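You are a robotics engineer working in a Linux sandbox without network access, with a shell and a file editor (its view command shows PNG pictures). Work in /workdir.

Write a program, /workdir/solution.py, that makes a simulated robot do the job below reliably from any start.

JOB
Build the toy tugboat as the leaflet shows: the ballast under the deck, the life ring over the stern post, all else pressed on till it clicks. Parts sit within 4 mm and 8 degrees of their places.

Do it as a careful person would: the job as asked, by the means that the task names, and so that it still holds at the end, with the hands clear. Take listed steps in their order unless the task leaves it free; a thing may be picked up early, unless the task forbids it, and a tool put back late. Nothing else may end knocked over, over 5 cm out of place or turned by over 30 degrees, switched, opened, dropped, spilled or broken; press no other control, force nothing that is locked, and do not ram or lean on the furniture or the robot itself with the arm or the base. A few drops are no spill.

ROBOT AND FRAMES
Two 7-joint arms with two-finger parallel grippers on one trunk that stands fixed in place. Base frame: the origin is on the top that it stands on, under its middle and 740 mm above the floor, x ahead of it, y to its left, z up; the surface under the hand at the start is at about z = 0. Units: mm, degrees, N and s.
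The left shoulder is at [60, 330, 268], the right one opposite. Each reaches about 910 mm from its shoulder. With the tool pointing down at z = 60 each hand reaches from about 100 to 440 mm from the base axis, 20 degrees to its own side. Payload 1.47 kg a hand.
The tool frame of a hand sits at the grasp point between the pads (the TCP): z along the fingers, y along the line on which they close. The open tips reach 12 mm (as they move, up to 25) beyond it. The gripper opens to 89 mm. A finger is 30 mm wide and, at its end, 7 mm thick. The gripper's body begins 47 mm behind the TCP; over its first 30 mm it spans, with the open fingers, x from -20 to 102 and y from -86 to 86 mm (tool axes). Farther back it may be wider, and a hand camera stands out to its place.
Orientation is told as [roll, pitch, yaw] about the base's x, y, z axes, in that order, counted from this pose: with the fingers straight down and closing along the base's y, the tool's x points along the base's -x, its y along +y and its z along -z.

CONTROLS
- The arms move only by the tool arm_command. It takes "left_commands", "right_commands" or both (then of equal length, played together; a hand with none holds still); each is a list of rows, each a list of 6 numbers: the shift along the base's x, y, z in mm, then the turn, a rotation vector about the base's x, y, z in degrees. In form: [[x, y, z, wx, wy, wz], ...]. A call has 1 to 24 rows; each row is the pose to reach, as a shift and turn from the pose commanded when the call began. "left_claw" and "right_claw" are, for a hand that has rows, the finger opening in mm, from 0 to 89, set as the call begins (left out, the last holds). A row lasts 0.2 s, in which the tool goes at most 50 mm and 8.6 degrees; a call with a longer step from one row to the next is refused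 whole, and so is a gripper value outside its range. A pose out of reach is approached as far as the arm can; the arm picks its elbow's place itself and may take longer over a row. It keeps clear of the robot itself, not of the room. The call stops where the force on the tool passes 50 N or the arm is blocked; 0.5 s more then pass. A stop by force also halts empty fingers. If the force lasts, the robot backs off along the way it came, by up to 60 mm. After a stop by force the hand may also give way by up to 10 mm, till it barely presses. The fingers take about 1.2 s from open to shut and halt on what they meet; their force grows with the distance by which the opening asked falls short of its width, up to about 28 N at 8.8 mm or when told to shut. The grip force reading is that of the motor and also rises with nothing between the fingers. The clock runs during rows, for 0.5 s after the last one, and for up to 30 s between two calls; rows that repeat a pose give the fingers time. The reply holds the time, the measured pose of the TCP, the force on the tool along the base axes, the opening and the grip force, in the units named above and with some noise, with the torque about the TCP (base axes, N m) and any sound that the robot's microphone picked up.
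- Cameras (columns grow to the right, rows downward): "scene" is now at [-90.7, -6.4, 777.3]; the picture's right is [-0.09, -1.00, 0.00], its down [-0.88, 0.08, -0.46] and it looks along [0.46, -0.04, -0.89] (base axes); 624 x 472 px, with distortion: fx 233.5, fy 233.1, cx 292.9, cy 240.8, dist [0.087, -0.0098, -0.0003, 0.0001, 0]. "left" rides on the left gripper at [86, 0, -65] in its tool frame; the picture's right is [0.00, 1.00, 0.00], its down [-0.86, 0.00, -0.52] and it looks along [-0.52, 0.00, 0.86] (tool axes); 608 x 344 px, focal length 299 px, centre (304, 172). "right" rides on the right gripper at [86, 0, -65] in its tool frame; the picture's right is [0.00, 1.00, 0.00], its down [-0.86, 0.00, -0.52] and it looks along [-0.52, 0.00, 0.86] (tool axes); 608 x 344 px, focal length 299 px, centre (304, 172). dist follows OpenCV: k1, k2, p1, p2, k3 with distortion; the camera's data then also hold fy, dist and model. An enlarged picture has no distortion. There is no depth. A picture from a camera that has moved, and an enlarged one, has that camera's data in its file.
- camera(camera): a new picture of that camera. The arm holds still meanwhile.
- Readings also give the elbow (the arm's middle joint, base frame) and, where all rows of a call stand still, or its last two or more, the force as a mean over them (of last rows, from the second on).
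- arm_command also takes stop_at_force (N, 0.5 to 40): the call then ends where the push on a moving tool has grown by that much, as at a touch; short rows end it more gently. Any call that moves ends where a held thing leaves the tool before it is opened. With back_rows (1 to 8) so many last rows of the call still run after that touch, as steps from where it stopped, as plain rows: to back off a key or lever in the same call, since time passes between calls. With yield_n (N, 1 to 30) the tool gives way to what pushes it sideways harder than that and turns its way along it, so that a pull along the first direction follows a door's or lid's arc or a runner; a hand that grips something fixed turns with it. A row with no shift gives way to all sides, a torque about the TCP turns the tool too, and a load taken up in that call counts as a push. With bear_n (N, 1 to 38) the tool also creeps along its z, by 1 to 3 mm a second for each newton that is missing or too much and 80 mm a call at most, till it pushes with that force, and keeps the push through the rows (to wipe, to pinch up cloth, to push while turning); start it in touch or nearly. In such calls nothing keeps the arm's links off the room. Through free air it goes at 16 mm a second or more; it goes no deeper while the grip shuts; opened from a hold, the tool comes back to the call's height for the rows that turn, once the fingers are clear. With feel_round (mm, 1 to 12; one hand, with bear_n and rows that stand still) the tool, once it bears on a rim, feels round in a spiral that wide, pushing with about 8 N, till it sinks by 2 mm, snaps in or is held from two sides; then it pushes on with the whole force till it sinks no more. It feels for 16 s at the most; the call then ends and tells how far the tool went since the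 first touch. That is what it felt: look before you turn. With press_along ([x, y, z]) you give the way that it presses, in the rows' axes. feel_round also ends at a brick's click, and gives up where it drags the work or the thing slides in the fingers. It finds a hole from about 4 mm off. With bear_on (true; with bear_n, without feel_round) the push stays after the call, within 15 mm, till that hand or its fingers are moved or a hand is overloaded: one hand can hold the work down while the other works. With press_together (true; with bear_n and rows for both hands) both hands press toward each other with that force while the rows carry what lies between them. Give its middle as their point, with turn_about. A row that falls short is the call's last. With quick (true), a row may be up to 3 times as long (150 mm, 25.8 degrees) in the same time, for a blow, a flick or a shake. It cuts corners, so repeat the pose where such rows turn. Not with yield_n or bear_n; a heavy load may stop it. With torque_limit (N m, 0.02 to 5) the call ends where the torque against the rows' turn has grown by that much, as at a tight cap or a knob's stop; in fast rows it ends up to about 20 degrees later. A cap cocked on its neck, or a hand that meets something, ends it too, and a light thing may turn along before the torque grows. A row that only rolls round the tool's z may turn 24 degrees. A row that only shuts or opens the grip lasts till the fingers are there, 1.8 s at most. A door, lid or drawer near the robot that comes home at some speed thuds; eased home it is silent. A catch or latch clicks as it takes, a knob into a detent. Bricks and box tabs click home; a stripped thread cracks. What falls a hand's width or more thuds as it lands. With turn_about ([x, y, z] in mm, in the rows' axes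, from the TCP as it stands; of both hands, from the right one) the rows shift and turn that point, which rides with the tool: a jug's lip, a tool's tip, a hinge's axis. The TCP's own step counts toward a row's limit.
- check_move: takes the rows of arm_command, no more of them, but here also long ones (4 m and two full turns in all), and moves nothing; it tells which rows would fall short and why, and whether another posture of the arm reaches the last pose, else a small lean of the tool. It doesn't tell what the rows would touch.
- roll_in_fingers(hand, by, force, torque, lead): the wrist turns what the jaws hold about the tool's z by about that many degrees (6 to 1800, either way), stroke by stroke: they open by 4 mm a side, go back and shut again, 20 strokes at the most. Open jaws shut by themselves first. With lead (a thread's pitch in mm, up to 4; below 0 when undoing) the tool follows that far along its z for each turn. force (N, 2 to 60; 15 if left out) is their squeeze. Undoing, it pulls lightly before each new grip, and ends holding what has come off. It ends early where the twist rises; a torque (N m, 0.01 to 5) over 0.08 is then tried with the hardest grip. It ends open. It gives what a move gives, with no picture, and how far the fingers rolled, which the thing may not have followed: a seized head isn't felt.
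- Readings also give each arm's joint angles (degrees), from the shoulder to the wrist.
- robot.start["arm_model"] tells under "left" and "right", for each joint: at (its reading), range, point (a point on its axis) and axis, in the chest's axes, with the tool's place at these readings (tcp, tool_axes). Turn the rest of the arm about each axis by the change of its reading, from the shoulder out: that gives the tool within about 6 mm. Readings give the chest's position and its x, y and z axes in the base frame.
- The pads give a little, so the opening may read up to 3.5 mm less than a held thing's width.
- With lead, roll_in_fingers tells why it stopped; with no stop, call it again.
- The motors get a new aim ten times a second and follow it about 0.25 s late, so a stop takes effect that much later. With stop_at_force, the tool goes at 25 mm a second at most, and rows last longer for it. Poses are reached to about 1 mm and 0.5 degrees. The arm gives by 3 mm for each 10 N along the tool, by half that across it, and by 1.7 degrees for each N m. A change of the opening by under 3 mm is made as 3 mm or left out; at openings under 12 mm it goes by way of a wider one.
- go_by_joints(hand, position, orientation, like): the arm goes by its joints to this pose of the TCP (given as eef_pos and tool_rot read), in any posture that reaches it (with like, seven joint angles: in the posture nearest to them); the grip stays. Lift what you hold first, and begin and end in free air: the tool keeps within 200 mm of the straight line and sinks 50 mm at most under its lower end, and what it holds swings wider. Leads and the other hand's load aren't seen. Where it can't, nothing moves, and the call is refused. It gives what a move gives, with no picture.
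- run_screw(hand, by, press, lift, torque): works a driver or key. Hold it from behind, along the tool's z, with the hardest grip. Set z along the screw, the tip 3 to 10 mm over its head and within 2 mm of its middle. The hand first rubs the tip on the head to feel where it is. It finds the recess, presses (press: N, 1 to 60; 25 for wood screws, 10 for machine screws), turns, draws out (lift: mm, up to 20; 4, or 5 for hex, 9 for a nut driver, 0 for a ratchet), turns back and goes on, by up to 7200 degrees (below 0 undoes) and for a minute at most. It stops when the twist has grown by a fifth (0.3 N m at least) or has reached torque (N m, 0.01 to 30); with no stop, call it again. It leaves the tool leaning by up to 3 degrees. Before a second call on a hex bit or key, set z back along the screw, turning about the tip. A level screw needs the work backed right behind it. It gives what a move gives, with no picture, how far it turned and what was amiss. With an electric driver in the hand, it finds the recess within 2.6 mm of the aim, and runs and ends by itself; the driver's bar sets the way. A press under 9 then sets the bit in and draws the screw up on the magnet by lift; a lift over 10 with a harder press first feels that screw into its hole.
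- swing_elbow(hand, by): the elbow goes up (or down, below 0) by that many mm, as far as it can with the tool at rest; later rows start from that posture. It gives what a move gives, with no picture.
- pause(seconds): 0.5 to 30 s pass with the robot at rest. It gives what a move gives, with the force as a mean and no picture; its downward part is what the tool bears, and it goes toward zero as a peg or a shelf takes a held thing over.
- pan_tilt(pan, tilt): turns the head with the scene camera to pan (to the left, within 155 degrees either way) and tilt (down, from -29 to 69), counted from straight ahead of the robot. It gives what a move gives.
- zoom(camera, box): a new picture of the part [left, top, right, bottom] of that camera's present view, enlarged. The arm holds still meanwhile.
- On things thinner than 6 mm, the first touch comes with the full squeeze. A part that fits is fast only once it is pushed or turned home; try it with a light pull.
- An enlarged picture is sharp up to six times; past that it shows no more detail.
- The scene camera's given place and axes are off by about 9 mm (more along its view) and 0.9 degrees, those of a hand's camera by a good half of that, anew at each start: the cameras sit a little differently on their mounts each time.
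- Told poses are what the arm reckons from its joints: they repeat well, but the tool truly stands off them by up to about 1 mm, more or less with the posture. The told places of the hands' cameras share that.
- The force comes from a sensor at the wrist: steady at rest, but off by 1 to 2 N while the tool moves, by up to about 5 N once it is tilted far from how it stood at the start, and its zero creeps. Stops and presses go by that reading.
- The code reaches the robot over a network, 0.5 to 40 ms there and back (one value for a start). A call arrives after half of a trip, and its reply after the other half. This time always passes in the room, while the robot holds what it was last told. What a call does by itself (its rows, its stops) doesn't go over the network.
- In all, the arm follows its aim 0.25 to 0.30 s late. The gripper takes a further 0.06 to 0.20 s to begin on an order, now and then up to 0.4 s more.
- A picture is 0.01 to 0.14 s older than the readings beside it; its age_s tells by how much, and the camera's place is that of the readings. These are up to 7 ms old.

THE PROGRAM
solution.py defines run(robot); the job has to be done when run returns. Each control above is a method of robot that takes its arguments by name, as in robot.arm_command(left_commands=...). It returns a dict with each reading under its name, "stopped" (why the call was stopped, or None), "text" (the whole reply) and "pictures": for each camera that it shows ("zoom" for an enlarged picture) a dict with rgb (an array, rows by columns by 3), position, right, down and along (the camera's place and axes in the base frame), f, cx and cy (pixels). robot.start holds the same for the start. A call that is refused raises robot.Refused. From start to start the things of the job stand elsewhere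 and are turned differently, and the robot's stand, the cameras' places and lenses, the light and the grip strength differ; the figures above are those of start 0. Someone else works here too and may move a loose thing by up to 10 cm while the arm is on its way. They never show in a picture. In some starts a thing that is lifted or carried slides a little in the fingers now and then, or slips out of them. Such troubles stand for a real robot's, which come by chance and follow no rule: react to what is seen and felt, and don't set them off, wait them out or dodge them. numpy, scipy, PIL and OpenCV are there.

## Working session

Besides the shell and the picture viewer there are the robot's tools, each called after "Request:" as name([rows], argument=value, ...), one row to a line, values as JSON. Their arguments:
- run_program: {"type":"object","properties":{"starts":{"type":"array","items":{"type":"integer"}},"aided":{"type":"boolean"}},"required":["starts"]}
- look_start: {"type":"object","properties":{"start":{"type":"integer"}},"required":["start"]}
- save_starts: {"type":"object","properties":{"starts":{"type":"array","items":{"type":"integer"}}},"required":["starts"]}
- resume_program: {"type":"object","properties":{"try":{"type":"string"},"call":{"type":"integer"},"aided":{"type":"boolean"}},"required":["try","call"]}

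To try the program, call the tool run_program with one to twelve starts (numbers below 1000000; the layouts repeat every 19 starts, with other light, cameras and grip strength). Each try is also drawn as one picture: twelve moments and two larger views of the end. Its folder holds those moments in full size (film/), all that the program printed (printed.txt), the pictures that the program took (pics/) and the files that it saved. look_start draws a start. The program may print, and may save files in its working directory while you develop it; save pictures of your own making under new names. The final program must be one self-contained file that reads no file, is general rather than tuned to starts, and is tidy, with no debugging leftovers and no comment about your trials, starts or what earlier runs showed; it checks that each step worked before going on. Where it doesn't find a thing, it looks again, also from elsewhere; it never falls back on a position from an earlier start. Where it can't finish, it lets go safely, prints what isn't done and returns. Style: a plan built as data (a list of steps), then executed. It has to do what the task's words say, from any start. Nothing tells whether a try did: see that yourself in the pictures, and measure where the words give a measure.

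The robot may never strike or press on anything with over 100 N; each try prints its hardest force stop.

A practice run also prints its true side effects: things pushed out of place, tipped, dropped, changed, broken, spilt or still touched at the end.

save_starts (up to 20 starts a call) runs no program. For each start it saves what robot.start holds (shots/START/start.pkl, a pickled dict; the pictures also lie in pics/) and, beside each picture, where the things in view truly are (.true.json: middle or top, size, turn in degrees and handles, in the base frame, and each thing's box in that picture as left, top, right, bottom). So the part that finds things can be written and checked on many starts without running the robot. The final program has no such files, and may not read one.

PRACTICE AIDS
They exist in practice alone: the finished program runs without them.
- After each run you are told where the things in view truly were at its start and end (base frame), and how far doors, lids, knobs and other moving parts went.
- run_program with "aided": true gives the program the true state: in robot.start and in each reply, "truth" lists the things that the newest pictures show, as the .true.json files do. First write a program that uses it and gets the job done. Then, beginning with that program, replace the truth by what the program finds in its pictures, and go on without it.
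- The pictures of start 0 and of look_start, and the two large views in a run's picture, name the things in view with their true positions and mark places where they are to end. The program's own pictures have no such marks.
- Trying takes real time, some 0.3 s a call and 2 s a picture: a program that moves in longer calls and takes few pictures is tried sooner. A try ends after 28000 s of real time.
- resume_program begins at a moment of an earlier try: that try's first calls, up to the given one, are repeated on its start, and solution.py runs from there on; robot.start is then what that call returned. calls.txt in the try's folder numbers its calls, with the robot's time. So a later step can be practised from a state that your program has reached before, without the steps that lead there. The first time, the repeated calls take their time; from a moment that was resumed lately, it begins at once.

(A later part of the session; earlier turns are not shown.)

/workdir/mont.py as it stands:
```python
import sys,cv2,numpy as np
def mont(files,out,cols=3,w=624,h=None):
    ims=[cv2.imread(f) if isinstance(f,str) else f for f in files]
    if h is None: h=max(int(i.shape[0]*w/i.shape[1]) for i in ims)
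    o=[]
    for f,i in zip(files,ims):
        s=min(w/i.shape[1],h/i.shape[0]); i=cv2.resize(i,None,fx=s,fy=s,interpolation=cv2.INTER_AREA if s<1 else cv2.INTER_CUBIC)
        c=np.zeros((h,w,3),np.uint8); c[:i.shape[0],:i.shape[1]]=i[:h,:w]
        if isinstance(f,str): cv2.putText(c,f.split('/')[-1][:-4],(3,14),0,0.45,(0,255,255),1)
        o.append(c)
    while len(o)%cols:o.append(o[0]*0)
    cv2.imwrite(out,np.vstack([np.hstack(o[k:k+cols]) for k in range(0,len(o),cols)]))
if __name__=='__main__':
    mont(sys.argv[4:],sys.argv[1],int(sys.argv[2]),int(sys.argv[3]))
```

```bash
cd /workdir; cut -c1-330 runs/010_start1/printed.txt | sed 's/the force on the tool changed by as much as was asked; the commanded pose now lies on the row.s line, as far along as the tool got//'
```

```text
===== deck 60.5
before hull [380.84 197.26  -0.05 -94.27   0.15] 0.91 0.99
pick [ 637.   372.     4.3 -135.     0. ] [ 635.28  371.3     4.3  -135.      0.  ] 0.8286467235879098 [ 635.73  371.28    4.08 -135.09    0.04] 0.9265658747300216
down None [-0.32  0.63 -0.83  0.05 -0.07 -0.15] [0.2 0.1 0.3]
gap 54.0 26.9 [0.4 0.  0.3] [-0.22  0.53 -0.83  0.05 -0.07 -0.15]
held [-0.28  0.39 -0.65 -0.03  0.07 -0.06] 0.8854166666666666
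in hand [-0.33  0.36 -0.57 -0.17  0.   -0.1 ] 0.8763157894736842 54.0
 err [ 0.35 -0.08 -0.22 -0.01 -0.16 -0.23]
   touch 1.32 [0.1 0.2 1.8] [-0.07  0.06  0.  ] 54.0 [-0.75 -0.58 -1.32  0.11  0.13 -0.23] 78.7 ["stopped in row 1 (left hand): "]
   bear -0.78 [-4.8  2.7 29.3] [ 0.07  0.22 -0.05] 54.0 [-4.95  1.32  0.78  0.04  0.64 -0.13] 80.9 ['heard: snap']
   ease -0.38 [-0.3  0.5  0. ] [ 0.01 -0.08  0.  ] 54.0 [-0.45 -0.38  0.38  0.02  0.34 -0.23] 82.3 []
   open -0.48 [0.1 0.3 0.4] [-0.04  0.02  0.  ] 64.0 [-0.45 -0.38  0.48  0.03  0.44 -0.23] 83.5 []
after hull [381.99 197.68  -0.13 -94.12   0.15] 1.0 0.99
seated [ 0.08  0.01 -0.01 -0.14 -0.42 -0.02] 0.8973799126637555
[{'name': 'tugboat hull', 'centre': [382.0, 196.0, 33.0], 'size': [196.0, 84.0, 66.0], 'yaw': -94.0, 'tilt': 0, 'foot_top_z': [0.0, 66.0]}, {'name': 'tugboat deck', 'centre': [382.0, 199.0, 47.0], 'size': [162.0, 54.0, 21.0], 'yaw': -94.0, 'tilt': 0, 'foot_top_z': [36.0, 57.0]}]
===== funnel 86.0
pick [ 227.    64.     4.3 -137.     0. ] [ 228.18   65.07    4.3  -137.      0.  ] 0.8788359512551079 [ 228.64   64.93    4.23 -137.      0.22] 0.9931972789115646
down None [-0.27  0.47  0.22 -0.12  0.02 -0.02] [ 0.2  0.  -0.2]
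gap 24.1 27.9 [ 0.1 -0.1  0. ] [-0.37  0.57  0.12 -0.12  0.02 -0.02]
held [ 0.02  0.02  0.06 -0.06 -0.62 -0.03] 0.9191176470588235
in hand [ 0.39  0.06  0.12  0.05 -0.58 -0.03] 0.9044117647058824 23.7
aim hull [383.38 198.36   0.12 -94.52   0.08] 0.95 0.99
 err [-0.07 -0.37  0.13 -0.21 -0.19  0.07]
   touch 1.97 [ 0.2 -0.2  1.4] [-0.02  0.03 -0.02] 23.7 [-0.47 -0.37 -1.97 -0.01 -0.2   0.07] 102.7 ["stopped in row 1 (right hand): "]
   bear+yield 0.37 [-1.  -1.1 27.5] [ 0.01  0.07 -0.01] 23.7 [-1.17 -2.47 -0.37 -0.67  0.35 -0.12] 104.9 ['heard: snap']
   ease 0.27 [1.1 1.  2.5] [ 0.19 -0.15  0.  ] 23.7 [ 1.23  2.63 -0.27  0.3  -0.03 -0.03] 106.3 []
   open -2.03 [ 0.   0.  -0.1] [ 0.    0.   -0.01] 33.7 [ 2.63  3.53  2.03  0.66 -0.56 -0.03] 107.5 []
after hull [381.71 194.9    0.15 -94.99   0.11] 0.96 0.98
seated [ 0.16 -0.02  1.49  0.16 -0.71  0.65] 0.9659863945578231
[{'name': 'tugboat hull', 'centre': [380.0, 192.0, 33.0], 'size': [196.0, 84.0, 66.0], 'yaw': -94.0, 'tilt': 0, 'foot_top_z': [0.0, 66.0]}, {'name': 'tugboat funnel', 'centre': [383.0, 226.0, 70.0], 'size': [24.0, 24.0, 49.0], 'yaw': -106.0, 'tilt': 0, 'foot_top_z': [45.0, 94.0]}]
===== cabin 109.8
pick [ 283.     4.     4.3 -137.     0. ] [ 284.83    5.64    4.3  -137.      0.  ] 0.6705329620709642 [ 284.49    5.12    4.06 -137.51    0.13] 0.8467741935483871
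down None [0.18 0.81 0.29 0.07 0.28 0.05] [ 0.   0.1 -0.2]
gap 42.2 27.8 [0.2 0.1 0.1] [0.08 0.81 0.19 0.07 0.28 0.05]
held [-0.4   0.26 -0.12 -0.02  0.27  0.09] 0.7661290322580645
in hand [-0.27  0.18 -0.12  0.23  0.29 -0.09] 0.316 42.2
aim hull [382.07 194.83  -0.52 -95.05   0.16] 0.99 1.0
 err [-0.19  0.05 -0.38  0.01 -0.08 -0.1 ]
   feel 7.78 [0.9 2.3 7.4] [0.   0.1  0.01] 42.2 [-3.09  1.45 -7.78 -0.36  0.26  1.1 ] 140.4 ['the right tool went since the first touch: [2.5, -2.4, 0.0]']
   ease 7.88 [1.3 1.1 2.3] [ 0.05 -0.02 -0.02] 42.2 [-1.89  3.45 -7.88 -0.1  -0.17  0.1 ] 141.8 []
   open 6.58 [ 0.2  0.  -0.1] [-0.01  0.02 -0.01] 52.2 [-1.59  4.65 -6.58 -0.1  -0.17  0.1 ] 143.0 []
   top touch 3.13 [ 0.4 -0.3  0.8] [ 0.    0.03 -0.01] 0.0 [ 0.24 -0.3  -3.13  0.18 -0.17 -0.31] 147.4 ["stopped in row 1 (right hand): "]
   top20 3.23 [-3.6 -4.3 20.4] [-0.29  0.18 -0.02] 0.0 [-1.56 -1.7  -3.23 -0.02 -0.05 -0.31] 148.8 []
   top26 3.03 [-4.7 -6.2 26.6] [-0.41  0.21  0.  ] 0.0 [-2.06 -2.2  -3.03  0.09  0.04 -0.31] 150.2 []
   top32 1.93 [-4.8 -5.6 30. ] [-0.36  0.23 -0.02] 0.0 [-2.76 -3.5  -1.93 -0.2   0.16 -0.31] 151.6 ['heard: snap']
   ease 2.13 [1.4 0.7 2. ] [ 0.07  0.02 -0.01] 0.0 [ 0.14 -0.7  -2.13  0.08 -0.06 -0.31] 153.0 []
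after hull [384.85 191.84   0.4  -95.76   0.17] 0.87 0.98
seated [0.05 0.   0.72 0.09 0.07 0.02] 0.9454545454545454
[{'name': 'tugboat hull', 'centre': [383.0, 189.0, 33.0], 'size': [196.0, 84.0, 66.0], 'yaw': -95.0, 'tilt': 0, 'foot_top_z': [0.0, 66.0]}, {'name': 'tugboat cabin', 'centre': [382.0, 179.0, 61.0], 'size': [48.0, 42.0, 32.0], 'yaw': -95.0, 'tilt': 0, 'foot_top_z': [45.0, 77.0]}]
===== sailor 155.3
pick [ 529.   377.     4.3 -135.     0. ] [ 528.49  377.5     4.3  -135.      0.  ] 0.9213562561827026 [ 528.36  377.23    4.25 -135.      0.12] 0.8888888888888888
down None [-0.51  0.33 -0.24  0.16 -0.    0.04] [-0.1  0.1  0.1]
gap 17.8 27.9 [-0.1  0.2  0.3] [-0.71  0.33 -1.24  0.16 -0.    0.04]
held [ 0.19  0.48 -1.37 -0.17 -0.22  0.04] 0.826530612244898
in hand [ 0.4   0.63 -1.17 -0.38 -0.19  0.04] 0.4895833333333333 17.8
aim hull [382.85 191.09  -0.14 -95.38   0.12] 0.98 1.0
 err [ 0.22  0.63  0.61 -0.02 -0.1  -0.08]
   touch -2.11 [0.1 0.  1.3] [-0.13  0.03  0.  ] 17.8 [-0.08  0.03  2.11  0.18 -0.12 -0.08] 173.3 ['heard: snap']
   stop -4.01 [-0.3  0.6 -1. ] [-0.1   0.07  0.03] 17.8 [-2.28  1.53  4.01  0.08 -0.11 -0.18] 174.6 ["stopped in row 1 (left hand): "]
   ease -4.11 [-0.4  0.9  2.2] [-0.09  0.09  0.02] 17.8 [-3.48  1.93  4.11  0.19 -0.02 -0.18] 176.0 []
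   open -4.21 [ 0.2  0.4 -0.3] [-0.06  0.03  0.  ] 27.8 [-2.58  1.93  4.21  0.19 -0.02 -0.18] 177.2 []
after hull [385.21 189.11   0.43 -95.19   0.1 ] 1.0 1.0
seated [ 0.53 -0.02 -0.23 -0.    0.3   0.07] 0.875
[{'name': 'tugboat hull', 'centre': [385.0, 187.0, 33.0], 'size': [196.0, 84.0, 66.0], 'yaw': -95.0, 'tilt': 0, 'foot_top_z': [0.0, 66.0]}, {'name': 'toy sailor', 'centre': [380.0, 131.0, 63.0], 'size': [18.0, 18.0, 36.0], 'yaw': -95.0, 'tilt': 0, 'foot_top_z': [45.0, 81.0]}]
===== ring 179.7
pick [ 572.   420.     4.3 -135.     0. ] [ 570.84  418.84    4.3  -135.      0.  ] 0.9991442460088893 [ 571.24  419.27    4.27 -135.      0.04] 1.0
down None [ 0.11  0.13  0.16 -0.08 -0.17  0.04] [0.5 0.5 0.2]
gap 30.3 27.5 [0.1 0.3 0.2] [-0.09  0.03  0.36 -0.08 -0.17  0.04]
held [ 0.05  0.43  0.29  0.15 -0.12 -0.  ] 0.8955223880597015
in hand [ 1.25  0.5   1.22  0.18  0.14 -0.  ] 0.6060606060606061 30.3
aim hull [384.95 189.46   0.01 -95.18   0.14] 0.97 0.89
 err [-0.26 -0.52 -0.3   0.26  0.12 -0.12]
   touch 0.5 [-0.2 -0.3  1. ] [-0.05  0.04  0.01] 30.3 [-1.16 -0.12 -0.5   0.17  0.22 -0.02] 196.7 ["stopped in row 1 (left hand): "]
   ease 0.4 [-1.   0.4  2.6] [-0.04  0.04  0.  ] 30.3 [-1.36 -0.32 -0.4   0.07  0.23 -0.12] 198.1 []
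   open -0.2 [ 0.   0.6 -0.1] [-0.09  0.    0.  ] 42.5 [-0.86 -0.62  0.2   0.02 -0.36 -0.12] 199.3 []
after hull [386.73 189.91   0.24 -96.62   0.06] 0.77 0.93
seated [ 0.33 -0.4   0.44  0.06 -0.02 -0.08] 0.972972972972973
[{'name': 'tugboat hull', 'centre': [387.0, 187.0, 33.0], 'size': [196.0, 84.0, 66.0], 'yaw': -97.0, 'tilt': 0, 'foot_top_z': [0.0, 66.0]}, {'name': 'life ring', 'centre': [394.0, 254.0, 50.0], 'size': [32.0, 30.0, 10.0], 'yaw': -96.0, 'tilt': 0, 'foot_top_z': [45.0, 55.0]}]
===== funnel top 201.8
pick [ 174.    15.     4.3 -137.     0. ] [ 176.32   16.13    4.3  -137.      0.  ] 0.7758363091131583 [ 175.81   15.86    4.26 -137.      0.01] 0.9849624060150376
down None [-0.55  0.05 -1.04 -0.07 -0.09  0.05] [ 0.  -0.2 -0.1]
gap 24.8 28.1 [ 0.  -0.1  0.3] [-0.35  0.15 -1.04 -0.07 -0.09  0.05]
held [-0.13  0.14 -0.93  0.21  0.07 -0.  ] 0.9083333333333333
in hand [ 0.13  0.41 -0.71  0.19  0.15 -0.  ] 0.3076923076923077 24.8
aim hull [388.82 190.35   0.32 -97.07   0.04] 0.86 0.93
 err [-0.22 -0.28 -0.48  0.21  0.32 -0.02]
   touch -0.62 [-0.9 -0.6  4.5] [ 0.    0.03 -0.01] 24.8 [-0.62 -0.48  0.62  0.05 -0.16 -0.02] 218.8 []
   bear12 -4.62 [-2.7 -3.1 12.6] [-0.07  0.09  0.  ] 24.8 [-0.82 -1.38  4.62 -0.23 -0.03 -0.12] 220.2 []
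   bear18 -4.72 [-3.3 -4.4 17.8] [-0.07  0.08  0.01] 24.8 [-1.02 -1.88  4.72 -0.42  0.1  -0.12] 221.6 []
   bear24 -5.72 [-4.5 -5.1 23. ] [-0.22  0.17 -0.02] 24.8 [-1.52 -2.18  5.72 -0.42  0.1  -0.02] 223.0 ['heard: snap']
   ease -5.42 [0.3 1.1 2. ] [ 0.12 -0.05  0.  ] 24.8 [-0.62 -0.48  5.42 -0.03 -0.05 -0.02] 224.4 []
   open -6.72 [ 0.1 -0.1  0.1] [ 0.02  0.02 -0.01] 35.5 [-0.22  0.62  6.72 -0.03 -0.05 -0.02] 225.3 []
after hull [389.13 190.04   0.09 -97.45   0.13] 0.98 1.0
seated [ 0.6  -0.13 -1.64  0.1  -0.39  0.01] 0.921875
[{'name': 'tugboat hull', 'centre': [387.0, 187.0, 33.0], 'size': [196.0, 84.0, 66.0], 'yaw': -97.0, 'tilt': 0, 'foot_top_z': [0.0, 66.0]}, {'name': 'funnel top', 'centre': [392.0, 221.0, 94.0], 'size': [26.0, 25.0, 14.0], 'yaw': -97.0, 'tilt': 0, 'foot_top_z': [87.0, 101.0]}]
===== wheelhouse 227.7
pick [ 229.   -46.     4.3 -137.     0. ] [ 230.7   -45.44    4.3  -137.      0.  ] 0.7454161352520857 [ 230.24  -45.86    4.16 -137.67    0.17] 0.7522935779816514
down None [ 0.9  -0.35  0.21 -0.18 -0.09  0.28] [0.1 0.  0. ]
gap 34.0 27.9 [ 0.1 -0.1 -0.1] [ 0.8  -0.15 -0.29 -0.18 -0.09  0.28]
held [-0.51  0.19 -0.56  0.21  0.31 -0.01] 0.8502415458937198
in hand [-0.32  0.18 -0.84  0.11  0.43  0.1 ] 0.7922705314009661 34.0
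aim hull [389.22 190.09  -0.33 -97.52   0.19] 0.99 1.0
 err [0.33 0.33 0.25 0.02 0.25 0.24]
   touch 1.05 [-1.5 -2.3  6.6] [-0.04  0.04  0.  ] 34.0 [-1.27 -0.47 -1.05 -0.04 -0.15  0.24] 241.5 []
   bear+yield -0.45 [-1.3 -1.8 28.8] [-0.06  0.12 -0.01] 34.0 [-1.77 -1.87  0.45 -0.41  0.1   0.04] 243.7 ['heard: snap']
   ease -0.05 [0.5 0.8 3.1] [ 0.39 -0.18 -0.03] 34.0 [ 1.63  2.53  0.05  0.06 -0.16  0.04] 245.1 []
   open -2.05 [ 0.2 -0.1  0.1] [ 0.01  0.03 -0.01] 44.0 [ 2.23  3.23  2.05  0.7  -0.65 -0.05] 246.1 []
after hull [387.89 187.59   0.1  -97.83   0.26] 0.96 0.99
seated [ 0.49 -0.09 -0.89 -0.02 -0.52 -0.09] 0.8743455497382199
[{'name': 'tugboat hull', 'centre': [386.0, 185.0, 33.0], 'size': [196.0, 84.0, 66.0], 'yaw': -97.0, 'tilt': 0, 'foot_top_z': [0.0, 66.0]}, {'name': 'wheelhouse', 'centre': [385.0, 175.0, 86.0], 'size': [36.0, 34.0, 30.0], 'yaw': -97.0, 'tilt': 0, 'foot_top_z': [71.0, 101.0]}]
===== roof 248.4
pick [ 176.   -95.     4.3 -137.     0. ] [ 178.19  -94.95    4.3  -137.      0.  ] 0.8654777214328426 [ 177.68  -94.71    4.14 -137.66    0.11] 0.976878612716763
down None [-0.83 -0.19 -0.78 -0.31 -0.07  0.29] [ 0.  -0.2  0.1]
gap 40.0 27.9 [ 0.2 -0.1  0.7] [-0.73 -0.19 -0.78 -0.38 -0.14  0.19]
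held [ 0.76  0.12 -0.61  0.51 -0.06 -0.05] 0.9482758620689655
in hand [ 1.05  0.17 -0.84  0.61 -0.09 -0.05] 0.9482758620689655 40.0
aim hull [388.   187.67  -0.04 -97.84   0.31] 0.99 1.0
 err [ 0.1  -0.34  0.78  0.09  0.11 -0.04]
   touch 1.22 [ 0.  -0.3  1.1] [ 0.01  0.06 -0.01] 40.0 [-0.1  -0.84 -1.22  0.09  0.11 -0.04] 264.9 ["stopped in row 1 (right hand): "]
   stop 0.02 [-0.5 -0.7  1.4] [-0.05  0.06  0.  ] 40.0 [-2.1  -2.44 -0.02 -0.3   0.27 -0.04] 266.5 ['heard: snap', "stopped in row 1 (right hand): "]
   ease 0.02 [-0.2 -0.9  0.5] [-0.03  0.04 -0.01] 40.0 [-2.2  -2.54 -0.02 -0.3   0.27 -0.04] 267.9 []
   open -0.08 [0.1 0.3 0. ] [-0.04  0.01 -0.01] 49.6 [-2.2  -2.64  0.08 -0.3   0.27 -0.04] 268.9 []
after hull [390.69 189.49   0.38 -97.86   0.31] 0.96 1.0
seated [ 0.13 -0.12 -1.21  0.05 -0.3   0.08] 0.9017341040462428
[{'name': 'tugboat hull', 'centre': [388.0, 187.0, 33.0], 'size': [196.0, 84.0, 66.0], 'yaw': -97.0, 'tilt': 0, 'foot_top_z': [0.0, 66.0]}, {'name': 'wheelhouse roof', 'centre': [387.0, 177.0, 104.0], 'size': [44.0, 40.0, 18.0], 'yaw': -97.0, 'tilt': 0, 'foot_top_z': [95.0, 113.0]}]
===== lamp 271.4
pick [ 121.   -34.     4.3 -137.     0. ] [ 123.78  -33.37    4.3  -137.      0.  ] 0.8016469895553033 [ 123.44  -33.22    4.28 -137.      0.03] 1.0
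down None [ 0.41  0.04 -0.1   0.14 -0.26  0.24] [0.6 0.4 0. ]
gap 15.9 27.5 [0.3 0.  0.2] [ 0.51  0.24  0.2   0.14 -0.26 -0.26]
held [-0.75  0.11 -0.43  0.15  0.18 -0.26] 0.7432432432432432
in hand [ 0.22  0.05  0.23  0.22  0.3  -0.26] 0.8243243243243243 15.9
aim hull [390.59 189.44   0.09 -97.87   0.42] 0.99 1.0
 err [-0.1  -0.42  0.36 -0.04 -0.13 -0.15]
   touch -0.16 [ 0.2 -0.4  1.8] [ 0.    0.02 -0.01] 15.9 [-0.2   0.28  0.16 -0.14 -0.12 -0.05] 286.1 ["stopped in row 1 (right hand): "]
   bear12 -0.36 [-1.5 -2.1 11.4] [-0.07  0.06 -0.01] 15.9 [-0.6  -0.12  0.36 -0.53  0.03 -0.05] 287.4 []
   bear18 -0.56 [-3.5 -4.5 17.9] [-0.16  0.15 -0.01] 15.9 [-0.9  -0.52  0.56 -0.53  0.04  0.05] 288.8 []
   bear24 -1.06 [-3.3 -3.7 22.8] [-0.1   0.08  0.  ] 15.9 [-1.9  -1.62  1.06 -0.91  0.19  0.05] 290.2 []
   bear30 -3.76 [-4.8 -5.7 28.1] [-0.1   0.17 -0.01] 15.5 [-2.2  -1.92  3.76 -1.01  0.2   0.05] 291.6 ['heard: snap']
   ease -3.56 [1.2 1.3 2.4] [ 0.16 -0.02 -0.02] 15.5 [-0.1  -0.42  3.56 -0.63  0.05  0.05] 293.0 []
   open -3.96 [-1.  -0.2  2.4] [-0.04  0.06  0.  ] 25.5 [ 0.3   0.78  3.96 -0.03 -0.03  0.05] 294.1 []
after hull [390.51 187.72   0.56 -97.62   0.35] 0.98 0.99
seated [-0.57 -0.04 -0.6   0.01 -0.15 -0.04] 0.9166666666666666
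[{'name': 'tugboat hull', 'centre': [388.0, 185.0, 33.0], 'size': [196.0, 84.0, 66.0], 'yaw': -97.0, 'tilt': 0, 'foot_top_z': [0.0, 66.0]}, {'name': 'roof lamp', 'centre': [387.0, 175.0, 116.0], 'size': [16.0, 16.0, 22.0], 'yaw': -98.0, 'tilt': 0, 'foot_top_z': [105.0, 127.0]}]
```

View /workdir/runs/010_start1/film.png

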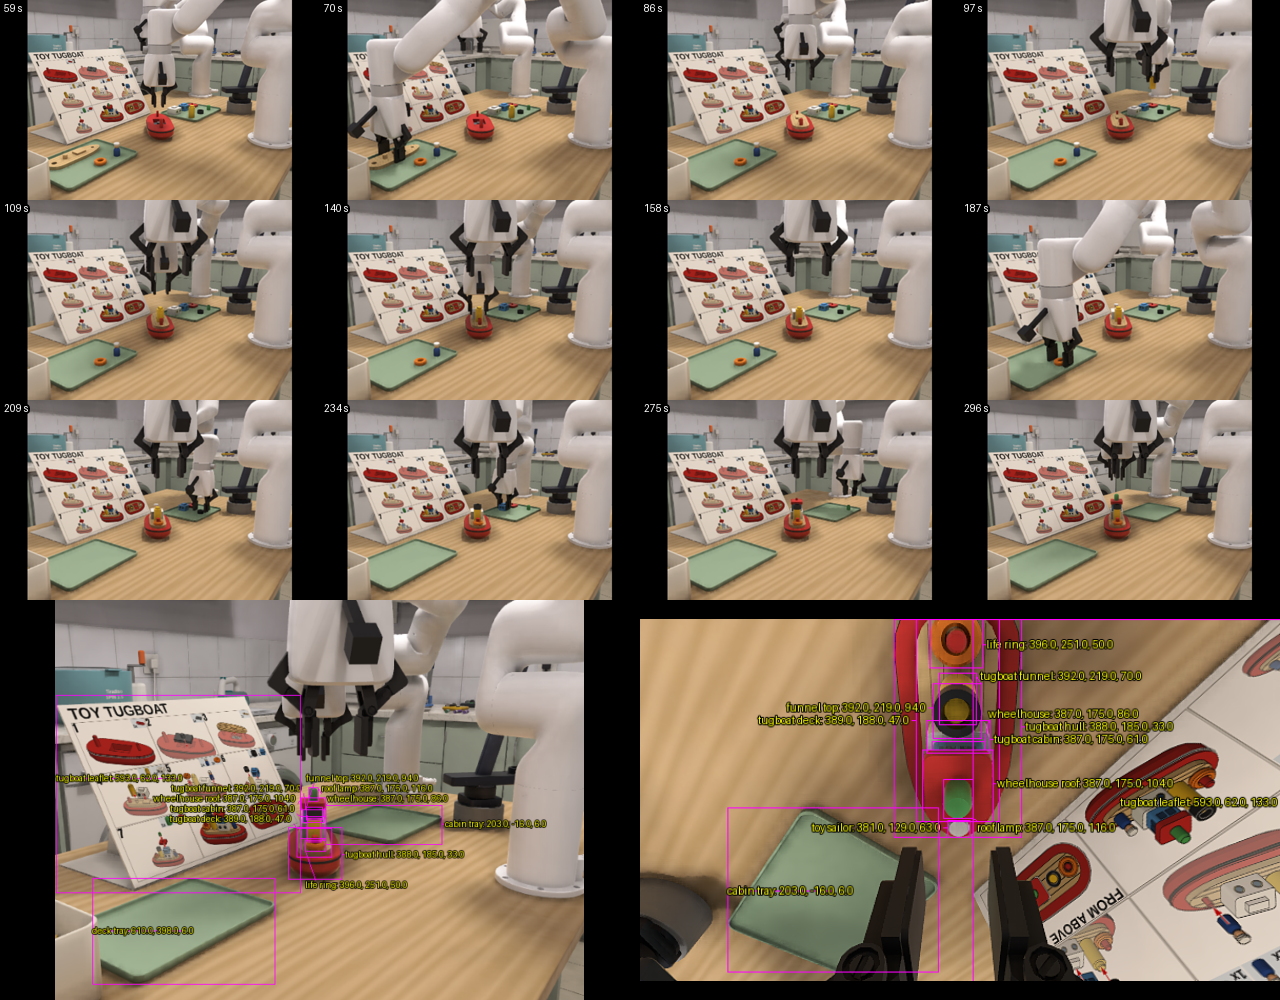

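```bash
cd /workdir; R=runs/010_start1; python3 mont.py pics/a.png 3 500 $R/cabin_2.jpg $R/cabin_3.jpg $R/cabin_31.jpg $R/sailor_2.jpg $R/sailor_3.jpg $R/sailor_4.jpg "$R/funnel top_2.jpg" "$R/funnel top_3.jpg" "$R/funnel top_31.jpg" $R/ring_3.jpg $R/lamp_3.jpg $R/lamp_4.jpg
```

```text
(no output)
```

View /workdir/pics/a.png

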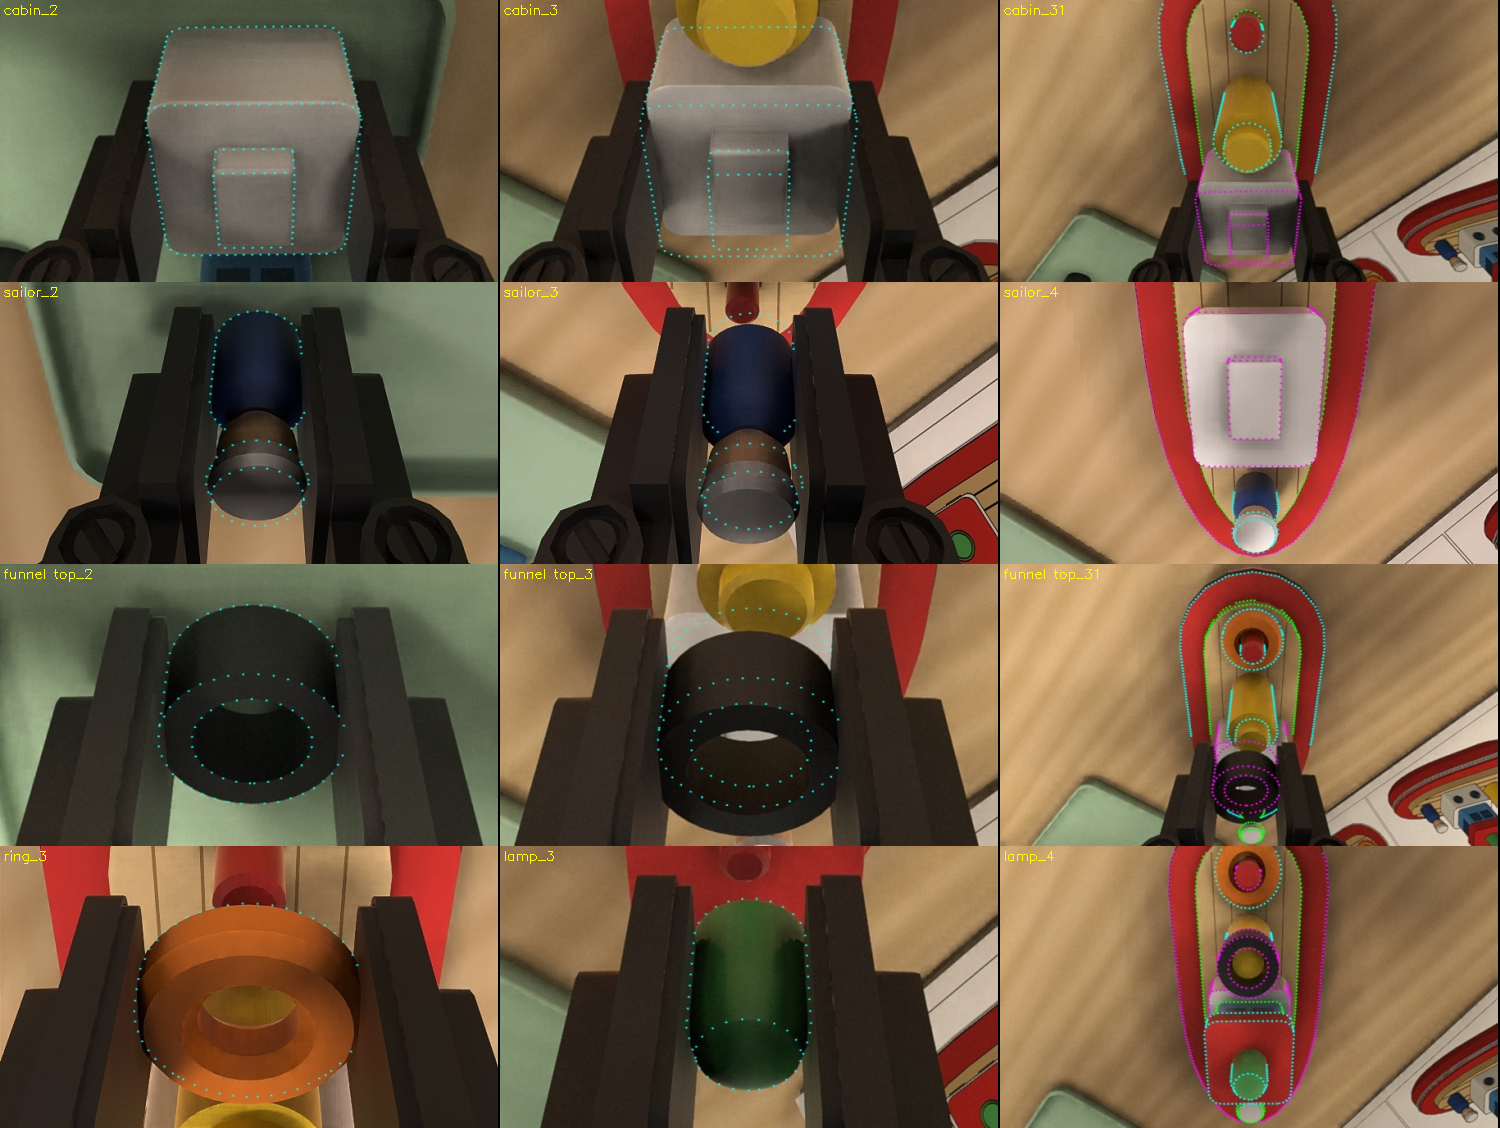

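```bash
cd /workdir; cat > dev/layouts.py <<'EOF'
import json,glob,numpy as np,pickle
NAMES={'hull':'tugboat hull','ballast':'ballast block','deck':'tugboat deck','funnel':'tugboat funnel','cabin':'tugboat cabin','sailor':'toy sailor','ring':'life ring','funnel top':'funnel top','wheelhouse':'wheelhouse','roof':'wheelhouse roof','lamp':'roof lamp'}
def truth(n):
    T={}
    for f in glob.glob(f'/workdir/shots/{n}/pics/*.true.json'):
        d=json.load(open(f)); d=d if isinstance(d,list) else d.get('things',d)
        for t in d: T[t['name']]=t
    return T
OFF={'deck tray':{'deck':(0,38),'ballast':(-65,-43),'ring':(11,-43),'sailor':(72,-43)},}
if __name__=='__main__':
    for n in range(19):
        T=truth(n); s=''
        for k,m in NAMES.items():
            if m in T:
                x,y=T[m]['centre'][:2]; s+=f" {k[:5]}:{np.hypot(x-60,y-330):.0f}/{np.hypot(x-60,y+330):.0f}"
            else: s+=f' {k[:5]}:?'
        print(n,s)
    for n in range(19):
        T=truth(n)
        print(n,{k:(*[int(v) for v in T[k]['centre'][:2]],int(T[k]['yaw'])) for k in T if k not in NAMES.values() or k=='tugboat hull'})
    for tray,ps in (('deck tray',['deck','ballast','ring','sailor']),('cabin tray',['cabin','wheelhouse','roof','funnel','funnel top','lamp'])):
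        for p in ps:
            o=[]
            for n in range(19):
                T=truth(n)
                if tray in T and NAMES[p] in T:
                    a=np.radians(T[tray]['yaw']); d=np.array(T[NAMES[p]]['centre'][:2])-T[tray]['centre'][:2]
                    o.append((d@[np.cos(a),np.sin(a)],d@[-np.sin(a),np.cos(a)],T[NAMES[p]]['yaw']-T[tray]['yaw']))
            o=np.array(o); print(p,o.mean(0).round(1),o.std(0).round(1),len(o))
EOF
python3 dev/layouts.py; python3 -c "
import pickle;s=pickle.load(open('shots/0/start.pkl','rb'));import pprint;pprint.pprint(s['arm_model'],width=200)"
```

```text
0  hull:416/310 balla:149/609 deck:251/583 funne:640/143 cabin:666/223 sailo:252/482 ring:202/537 funne:710/141 wheel:735/222 roof:803/243 lamp:781/173
1  hull:351/618 balla:584/983 deck:579/909 funne:314/428 cabin:395/402 sailo:471/848 ring:520/908 funne:335/363 wheel:412/330 roof:441/262 lamp:369/302
2  hull:412/301 balla:146/658 deck:239/617 funne:537/200 cabin:573/259 sailo:210/524 ring:172/583 funne:604/151 wheel:638/222 roof:704/206 lamp:673/124
3  hull:444/301 balla:162/619 deck:261/581 funne:649/155 cabin:678/235 sailo:246/486 ring:202/544 funne:718/154 wheel:746/234 roof:814/256 lamp:788/184
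4  hull:451/267 balla:? deck:250/585 funne:628/134 cabin:642/215 sailo:247/485 ring:199/540 funne:700/136 wheel:713/216 roof:784/240 lamp:771/171
5  hull:311/529 balla:555/953 deck:559/883 funne:314/409 cabin:393/382 sailo:451/817 ring:495/876 funne:342/344 wheel:416/311 roof:450/243 lamp:381/284
6  hull:437/310 balla:156/622 deck:256/590 funne:631/150 cabin:662/228 sailo:244/492 ring:199/549 funne:700/139 wheel:730/220 roof:796/236 lamp:769/162
7  hull:472/314 balla:204/646 deck:295/604 funne:627/199 cabin:657/278 sailo:255/512 ring:224/571 funne:? wheel:725/272 roof:793/286 lamp:?
8  hull:484/294 balla:203/646 deck:300/622 funne:632/206 cabin:661/286 sailo:275/520 ring:236/575 funne:702/199 wheel:729/281 roof:797/295 lamp:?
9  hull:440/294 balla:155/615 deck:254/573 funne:665/148 cabin:688/230 sailo:240/480 ring:196/539 funne:735/160 wheel:758/238 roof:827/266 lamp:806/198
10  hull:? balla:177/582 deck:279/547 funne:630/122 cabin:636/203 sailo:276/450 ring:228/508 funne:702/130 wheel:709/209 roof:781/238 lamp:774/173
11  hull:355/631 balla:581/976 deck:563/893 funne:314/409 cabin:393/382 sailo:459/846 ring:511/902 funne:342/344 wheel:416/311 roof:450/243 lamp:382/283
12  hull:320/635 balla:580/983 deck:575/908 funne:314/409 cabin:392/386 sailo:467/847 ring:515/906 funne:344/344 wheel:418/313 roof:453/244 lamp:386/281
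13  hull:322/593 balla:526/912 deck:527/836 funne:309/415 cabin:386/393 sailo:419/778 ring:465/838 funne:339/349 wheel:412/321 roof:449/250 lamp:382/285
14  hull:433/274 balla:157/625 deck:255/586 funne:612/128 cabin:622/208 sailo:239/492 ring:195/550 funne:683/125 wheel:695/205 roof:? lamp:?
15  hull:219/573 balla:253/852 deck:293/821 funne:442/325 cabin:485/378 sailo:199/723 ring:214/780 funne:507/269 wheel:547/330 roof:610/294 lamp:574/223
16  hull:289/424 balla:177/763 deck:221/706 funne:460/271 cabin:497/321 sailo:138/627 ring:141/686 funne:528/212 wheel:562/272 roof:627/238 lamp:597/165
17  hull:227/503 balla:? deck:232/770 funne:450/258 cabin:483/303 sailo:135/683 ring:155/743 funne:519/196 wheel:549/250 roof:616/212 lamp:589/143
18  hull:483/288 balla:202/632 deck:298/599 funne:628/181 cabin:649/262 sailo:270/501 ring:233/558 funne:699/180 wheel:720/261 roof:789/279 lamp:?
0 {'tugboat hull': (209, -58, -85), 'tugboat leaflet': (482, -40, -98), 'deck tray': (244, 205, -83)}
1 {'tugboat hull': (384, 196, -94), 'tugboat leaflet': (593, 62, -134), 'deck tray': (610, 398, -135), 'cabin tray': (203, -16, -137)}
2 {'tugboat hull': (194, -60, 7), 'tugboat leaflet': (496, 70, -92), 'cabin tray': (235, -264, -97), 'deck tray': (245, 245, -92)}
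3 {'tugboat hull': (229, -81, 96), 'tugboat leaflet': (494, -55, -90), 'deck tray': (251, 204, -91)}
4 {'tugboat hull': (196, -100, -83), 'tugboat leaflet': (484, -76, -93), 'deck tray': (243, 208, -84), 'cabin tray': (235, -352, -84)}
5 {'tugboat hull': (305, 139, 116), 'tugboat leaflet': (608, 79, -131), 'deck tray': (590, 377, -131), 'cabin tray': (184, -28, -135)}
6 {'tugboat hull': (231, -72, 122), 'tugboat leaflet': (503, -145, -93), 'deck tray': (251, 212, -88)}
7 {'tugboat hull': (267, -94, -173), 'tugboat leaflet': (532, -163, -90), 'cabin tray': (292, -340, -89), 'deck tray': (292, 215, -98)}
8 {'tugboat hull': (258, -112, 1), 'tugboat leaflet': (509, -152, -91), 'cabin tray': (301, -342, -89), 'deck tray': (304, 222, -87)}
9 {'tugboat hull': (217, -81, 76), 'tugboat leaflet': (475, -162, -95), 'deck tray': (240, 201, -93)}
10 {'tugboat leaflet': (474, -239, -89), 'deck tray': (249, 167, -91)}
11 {'tugboat hull': (393, 206, -140), 'tugboat leaflet': (592, 43, -131), 'deck tray': (598, 393, -143), 'cabin tray': (184, -28, -135)}
12 {'tugboat hull': (363, 228, 63), 'tugboat leaflet': (590, 42, -133), 'deck tray': (605, 401, -134), 'cabin tray': (188, -29, -133)}
13 {'tugboat hull': (349, 188, -173), 'tugboat leaflet': (554, 8, -143), 'deck tray': (560, 345, -137), 'cabin tray': (189, -23, -132)}
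14 {'tugboat hull': (183, -85, -168), 'tugboat leaflet': (504, -67, -91), 'deck tray': (248, 211, -91), 'cabin tray': (225, -337, -83)}
{'left': {'at': [40.35, 16.94, 5.24, 91.41, -1.64, 71.74, -134.15],
          'axis': [[0.0, 0.0, -1.0], [0.6475, 0.7621, 0.0], [-0.222, 0.1886, -0.9566], [0.7114, 0.7023, -0.0266], [-0.6611, 0.6816, 0.3135], [0.7179, 0.6961, 0.0005], [-0.0003, -0.0005, 1.0]],
          'point': [[60.0, 330.0, 0.0], [60.0, 330.0, 0.0], [125.1, 274.7, 280.3], [160.1, 238.7, 265.1], [405.0, -10.7, 231.3], [405.0, -10.7, 231.3], [457.9, -65.2, 134.3]],
          'range': [[-175.0, 175.0], [-116.0, 118.0], [-175.0, 175.0], [-3.0, 181.0], [-175.0, 175.0], [-95.0, 178.0], [-175.0, 175.0]],
          'slides': [False, False, False, False, False, False, False],
          'tcp': [457.9, -65.1, -15.5],
          'tool_axes': [[-1.0, 0.0005, -0.0003], [0.0005, 1.0, 0.0005], [0.0003, 0.0005, -1.0]]},
 'right': {'at': [-85.18, -15.27, -2.24, 117.44, -0.59, 77.89, 92.8],
           'axis': [[0.0, 0.0, 1.0], [0.9965, 0.084, 0.0], [-0.0221, 0.2625, 0.9647], [0.9989, 0.0463, 0.0103], [0.0475, -0.9763, -0.211], [0.9988, 0.0485, 0.0002], [0.0002, 0.0012, -1.0]],
           'point': [[60.0, -330.0, 0.0], [60.0, -330.0, 0.0], [53.5, -253.1, 282.7], [55.7, -303.7, 296.5], [72.0, -654.5, 300.0], [72.0, -654.5, 300.0], [75.7, -730.3, 202.9]],
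           'range': [[-175.0, 175.0], [-116.0, 118.0], [-175.0, 175.0], [-3.0, 181.0], [-175.0, 175.0], [-95.0, 178.0], [-175.0, 175.0]],
           'slides': [False, False, False, False, False, False, False],
           'tcp': [75.7, -730.1, 53.1],
           'tool_axes': [[-1.0, 0.0003, -0.0002], [0.0003, 1.0, 0.0012], [0.0002, 0.0012, -1.0]]}}Traceback (most recent call last):
  File "/workdir/dev/layouts.py", line 20, in <module>
    print(n,{k:(*[int(v) for v in T[k]['centre'][:2]],int(T[k]['yaw'])) for k in T if k not in NAMES.values() or k=='tugboat hull'})
                                                          ~~~~^^^^^^^
KeyError: 'yaw'
```

```bash
cd /workdir; python3 - <<'EOF'
import pickle,numpy as np,sys
sys.path.insert(0,'dev')
from layouts import *
for n in range(19):
    s=pickle.load(open(f'shots/{n}/start.pkl','rb')); T=truth(n)
    print(n,s['left_eef_pos'],s['left_tool_rot'],s['left_joint angles'][6],s['right_eef_pos'],s['right_tool_rot'],s['right_joint angles'][6],s['chest position'],[(k[:8],t['centre'],t['size']) for k,t in T.items() if 'basket' in k or 'shirt' in k])
for tray,ps in (('deck tray',['deck','ballast','ring','sailor']),('cabin tray',['cabin','wheelhouse','roof','funnel','funnel top','lamp'])):
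    for p in ps:
        o=[]
        for n in range(19):
            T=truth(n)
            if tray in T and NAMES[p] in T and 'yaw' in T[NAMES[p]]:
                a=np.radians(T[tray]['yaw']); d=np.array(T[NAMES[p]]['centre'][:2])-T[tray]['centre'][:2]
                o.append((d@[np.cos(a),np.sin(a)],d@[-np.sin(a),np.cos(a)],T[NAMES[p]]['yaw']-T[tray]['yaw'],T[NAMES[p]]['foot_top_z'][0]))
        o=np.array(o); print(p,o.mean(0).round(1),o.std(0).round(1),len(o))
EOF
cat runs/005_start0/printed.txt | cut -c1-400 | head -40
```

```text
0 [457.8, -65.1, 252.4] [0.0, 0.0, 0.0] -134.1 [75.6, -730.0, 321.1] [0.1, 0.0, 0.0] 92.8 [0.1, -0.0, 268.1] []
1 [422.7, 481.9, 319.3] [0.0, 0.0, 0.0] 149.3 [462.5, -20.3, 294.7] [0.0, 0.0, -0.1] -141.5 [-0.1, 0.0, 268.1] []
2 [462.1, 18.7, 280.4] [0.1, 0.0, 0.0] -141.0 [403.6, -344.1, 310.2] [-0.1, 0.0, 0.0] 156.0 [0.1, -0.1, 267.9] []
3 [461.9, -33.1, 231.1] [0.0, -0.1, 0.1] -136.2 [69.3, -730.2, 360.7] [0.0, 0.0, 0.0] 92.5 [0.2, -0.1, 268.1] []
4 [387.8, -56.4, 299.3] [-0.1, -0.1, 0.0] -129.5 [67.8, -730.7, 275.3] [-0.1, 0.0, -0.2] 92.1 [0.0, 0.2, 268.0] []
5 [401.0, 398.0, 340.1] [0.1, 0.1, 0.0] 159.2 [462.2, -27.8, 347.4] [0.0, 0.0, 0.0] -142.2 [0.1, -0.1, 268.0] []
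6 [390.0, -35.0, 302.5] [0.0, 0.0, 0.0] -131.9 [81.8, -730.0, 306.0] [-0.1, 0.0, 0.1] 93.2 [0.1, -0.1, 267.9] []
7 [463.3, 6.2, 278.8] [0.0, -0.2, 0.1] -139.7 [377.4, -386.4, 357.8] [0.0, 0.0, 0.0] 149.9 [-0.0, 0.0, 268.0] []
8 [462.6, -18.9, 324.7] [0.0, 0.0, 0.0] -137.6 [437.5, -468.7, 279.6] [0.0, 0.0, 0.0] 148.7 [-0.1, 0.1, 267.9] []
9 [462.1, -28.5, 317.6] [0.0, 0.0, 0.0] -135.6 [68.3, -730.0, 269.8] [0.1, -0.2, 0.0] 90.9 [0.1, -0.1, 268.0] []
10 [384.9, -68.9, 356.8] [0.3, 0.0, 0.0] -128.8 [68.5, -730.5, 350.1] [0.0, 0.0, 0.0] 92.3 [0.0, 0.1, 268.0] []
11 [383.0, 513.8, 337.5] [0.1, 0.0, 0.0] 141.6 [461.3, 42.9, 343.8] [0.3, 0.0, -0.1] -136.5 [-0.1, -0.1, 268.1] []
12 [384.6, 422.5, 332.9] [0.0, 0.0, -0.1] 155.3 [545.2, 8.9, 261.8] [0.0, 0.0, 0.0] -138.6 [-0.0, -0.2, 268.1] []
13 [447.6, 421.6, 304.8] [0.0, 0.1, 0.0] 158.2 [462.8, -5.5, 316.0] [0.0, 0.1, -0.1] -140.0 [-0.1, -0.1, 268.1] []
14 [389.6, -39.9, 280.8] [0.0, 0.0, 0.1] -131.4 [452.0, -456.7, 316.6] [0.0, -0.1, 0.1] 150.4 [0.0, -0.1, 267.9] []
left go [400 -65 330] -> [399.8, -65.1, 330.5] [0.0, -0.1, 0.0] [42.3, 8.5, 7.7, 89.9, -1.2, 81.6, -129.9] [0.0, -0.2, -0.1] 1.3
clock: 1.3
left_eef_pos: [399.8, -65.1, 330.5]
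left_tool_rot: [0.0, -0.1, 0.0]
left_force: [0.0, -0.2, -0.1]
left_torque: [0.04, 0.0, 0.0]
left_finger_gap: 88.7
left_grasp_force: 0.2
left_joint angles: [42.3, 8.5, 7.7, 89.9, -1.2, 81.6, -129.9]
left_elbow: [124.9, 260.9, 550.0]
right_eef_pos: [75.6, -729.9, 321.0]
right_tool_rot: [0.1, 0.0, 0.0]
right_force: [0.1, 0.0, 0.0]
right_torque: [0.0, 0.01, 0.0]
right_finger_gap: 88.7
right_grasp_force: 0.0
right_joint angles: [-85.2, -15.3, -2.2, 117.5, -0.6, 77.9, 92.8]
right_elbow: [56.0, -304.0, 565.1]
left joints allow a turn about the tool's z of: [40.0, -300.0]
chest position: [0.1, -0.0, 268.1]
chest axes: [[1.0, 0.0, 0.0], [0.0, 1.0, 0.0], [0.0, 0.0, 1.0]]
head pan, tilt: [-5.3, 62.5]
dict_keys(['stopped', 'text', 'clock', 'left_eef_pos', 'left_tool_rot', 'left_force', 'left_torque', 'left_finger_gap', 'left_grasp_force', 'left_joint angles', 'left_elbow', 'right_eef_pos', 'right_tool_rot', 'right_force', 'right_torque', 'right_finger_gap', 'right_grasp_force', 'right_joint angles', 'right_elbow', "left joints allow a turn about the tool's z of", 'chest position', 'chest axes',
left go [330 200 250] -> [329.8, 200.3, 249.2] [0.0, 0.0, 0.0] [32.2, -35.3, -5.4, 144.7, -3.3, 70.4, -151.1] [0.0, -0.3, 0.2] 3.6
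taken
right go [ 330 -450  300] -> [330.4, -449.9, 299.8] [0.0, 0.1, 0.0] [-67.3, -44.1, 30.7, 136.1, 20.8, 84.1, 133.6] [-0.1, -0.1, 0.4] 6.3
right go [ 330 -370  200] -> [329.7, -369.9, 200.2] [0.0, 0.1, 0.0] [-57.9, -53.4, 41.7, 153.1, 33.5, 74.9, 140.3] [-0.2, -0.3, 0.2] 7.6
right 300 -330 0 0.35 every row is in reach
right 300 -330 90 0.2 every row is in reach
right 300 -330 -90 0.55 right hand would fall short: row 1, 2 (row 1: joint 2, 7 at its end (1 is at the shoulder); short by 19.0 mm and 23.0 degrees; another posture of the arm reaches the last pose)
right 300 -330 170 0.21 every row is in reach
right 270 -330 0 0.36 every row is in reach
right 270 -330 90 0.63 every row is in reach
right 270 -330 -90 0.46 right hand would fall short: row 1, 2 (row 1: joint 2, 7 at its end (1 is at the shoulder); short by 23.0 mm and 22.0 degrees; another posture of the arm reaches the last pose)
right 270 -330 170 0.21 every row is in reach
right 250 -330 0 0.37 right hand would fall short: row 2 (row 2: the arm would meet the robot's body; short by 60.0 mm and 0.0 degrees; another posture of the arm reaches the last pose)
right 250 -330 90 0.7 right hand would fall short: row 2 (row 2: the arm would meet the robot's body; short by 21.0 mm and 0.0 degrees; another posture of the arm reaches the last pose)
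right 250 -330 -90 0.5 right hand would fall short: row 1, 2 (row 1: joint 2, 7 at its end (1 is at the shoulder); short by 26.0 mm and 22.0 degrees; another posture of the arm reaches the last pose)
right 250 -330 170 0.86 right hand would fall short: row 2 (row 2: the arm would meet the robot's body; short by 21.0 mm and 0.0 degrees; another posture of the arm reaches the last pose)
right 230 -330 0 0.37 right hand would fall short: row 2 (row 2: the arm would meet the robot's body; short by 111.0 mm and 0.0 degrees; no clear posture reaches the last pose from here; it does with the tool turned by [0.0, 15.0, 0.0] degrees about the base axes)Traceback (most recent call last):
  File "<stdin>", line 6, in <module>
KeyError: 'size'
```

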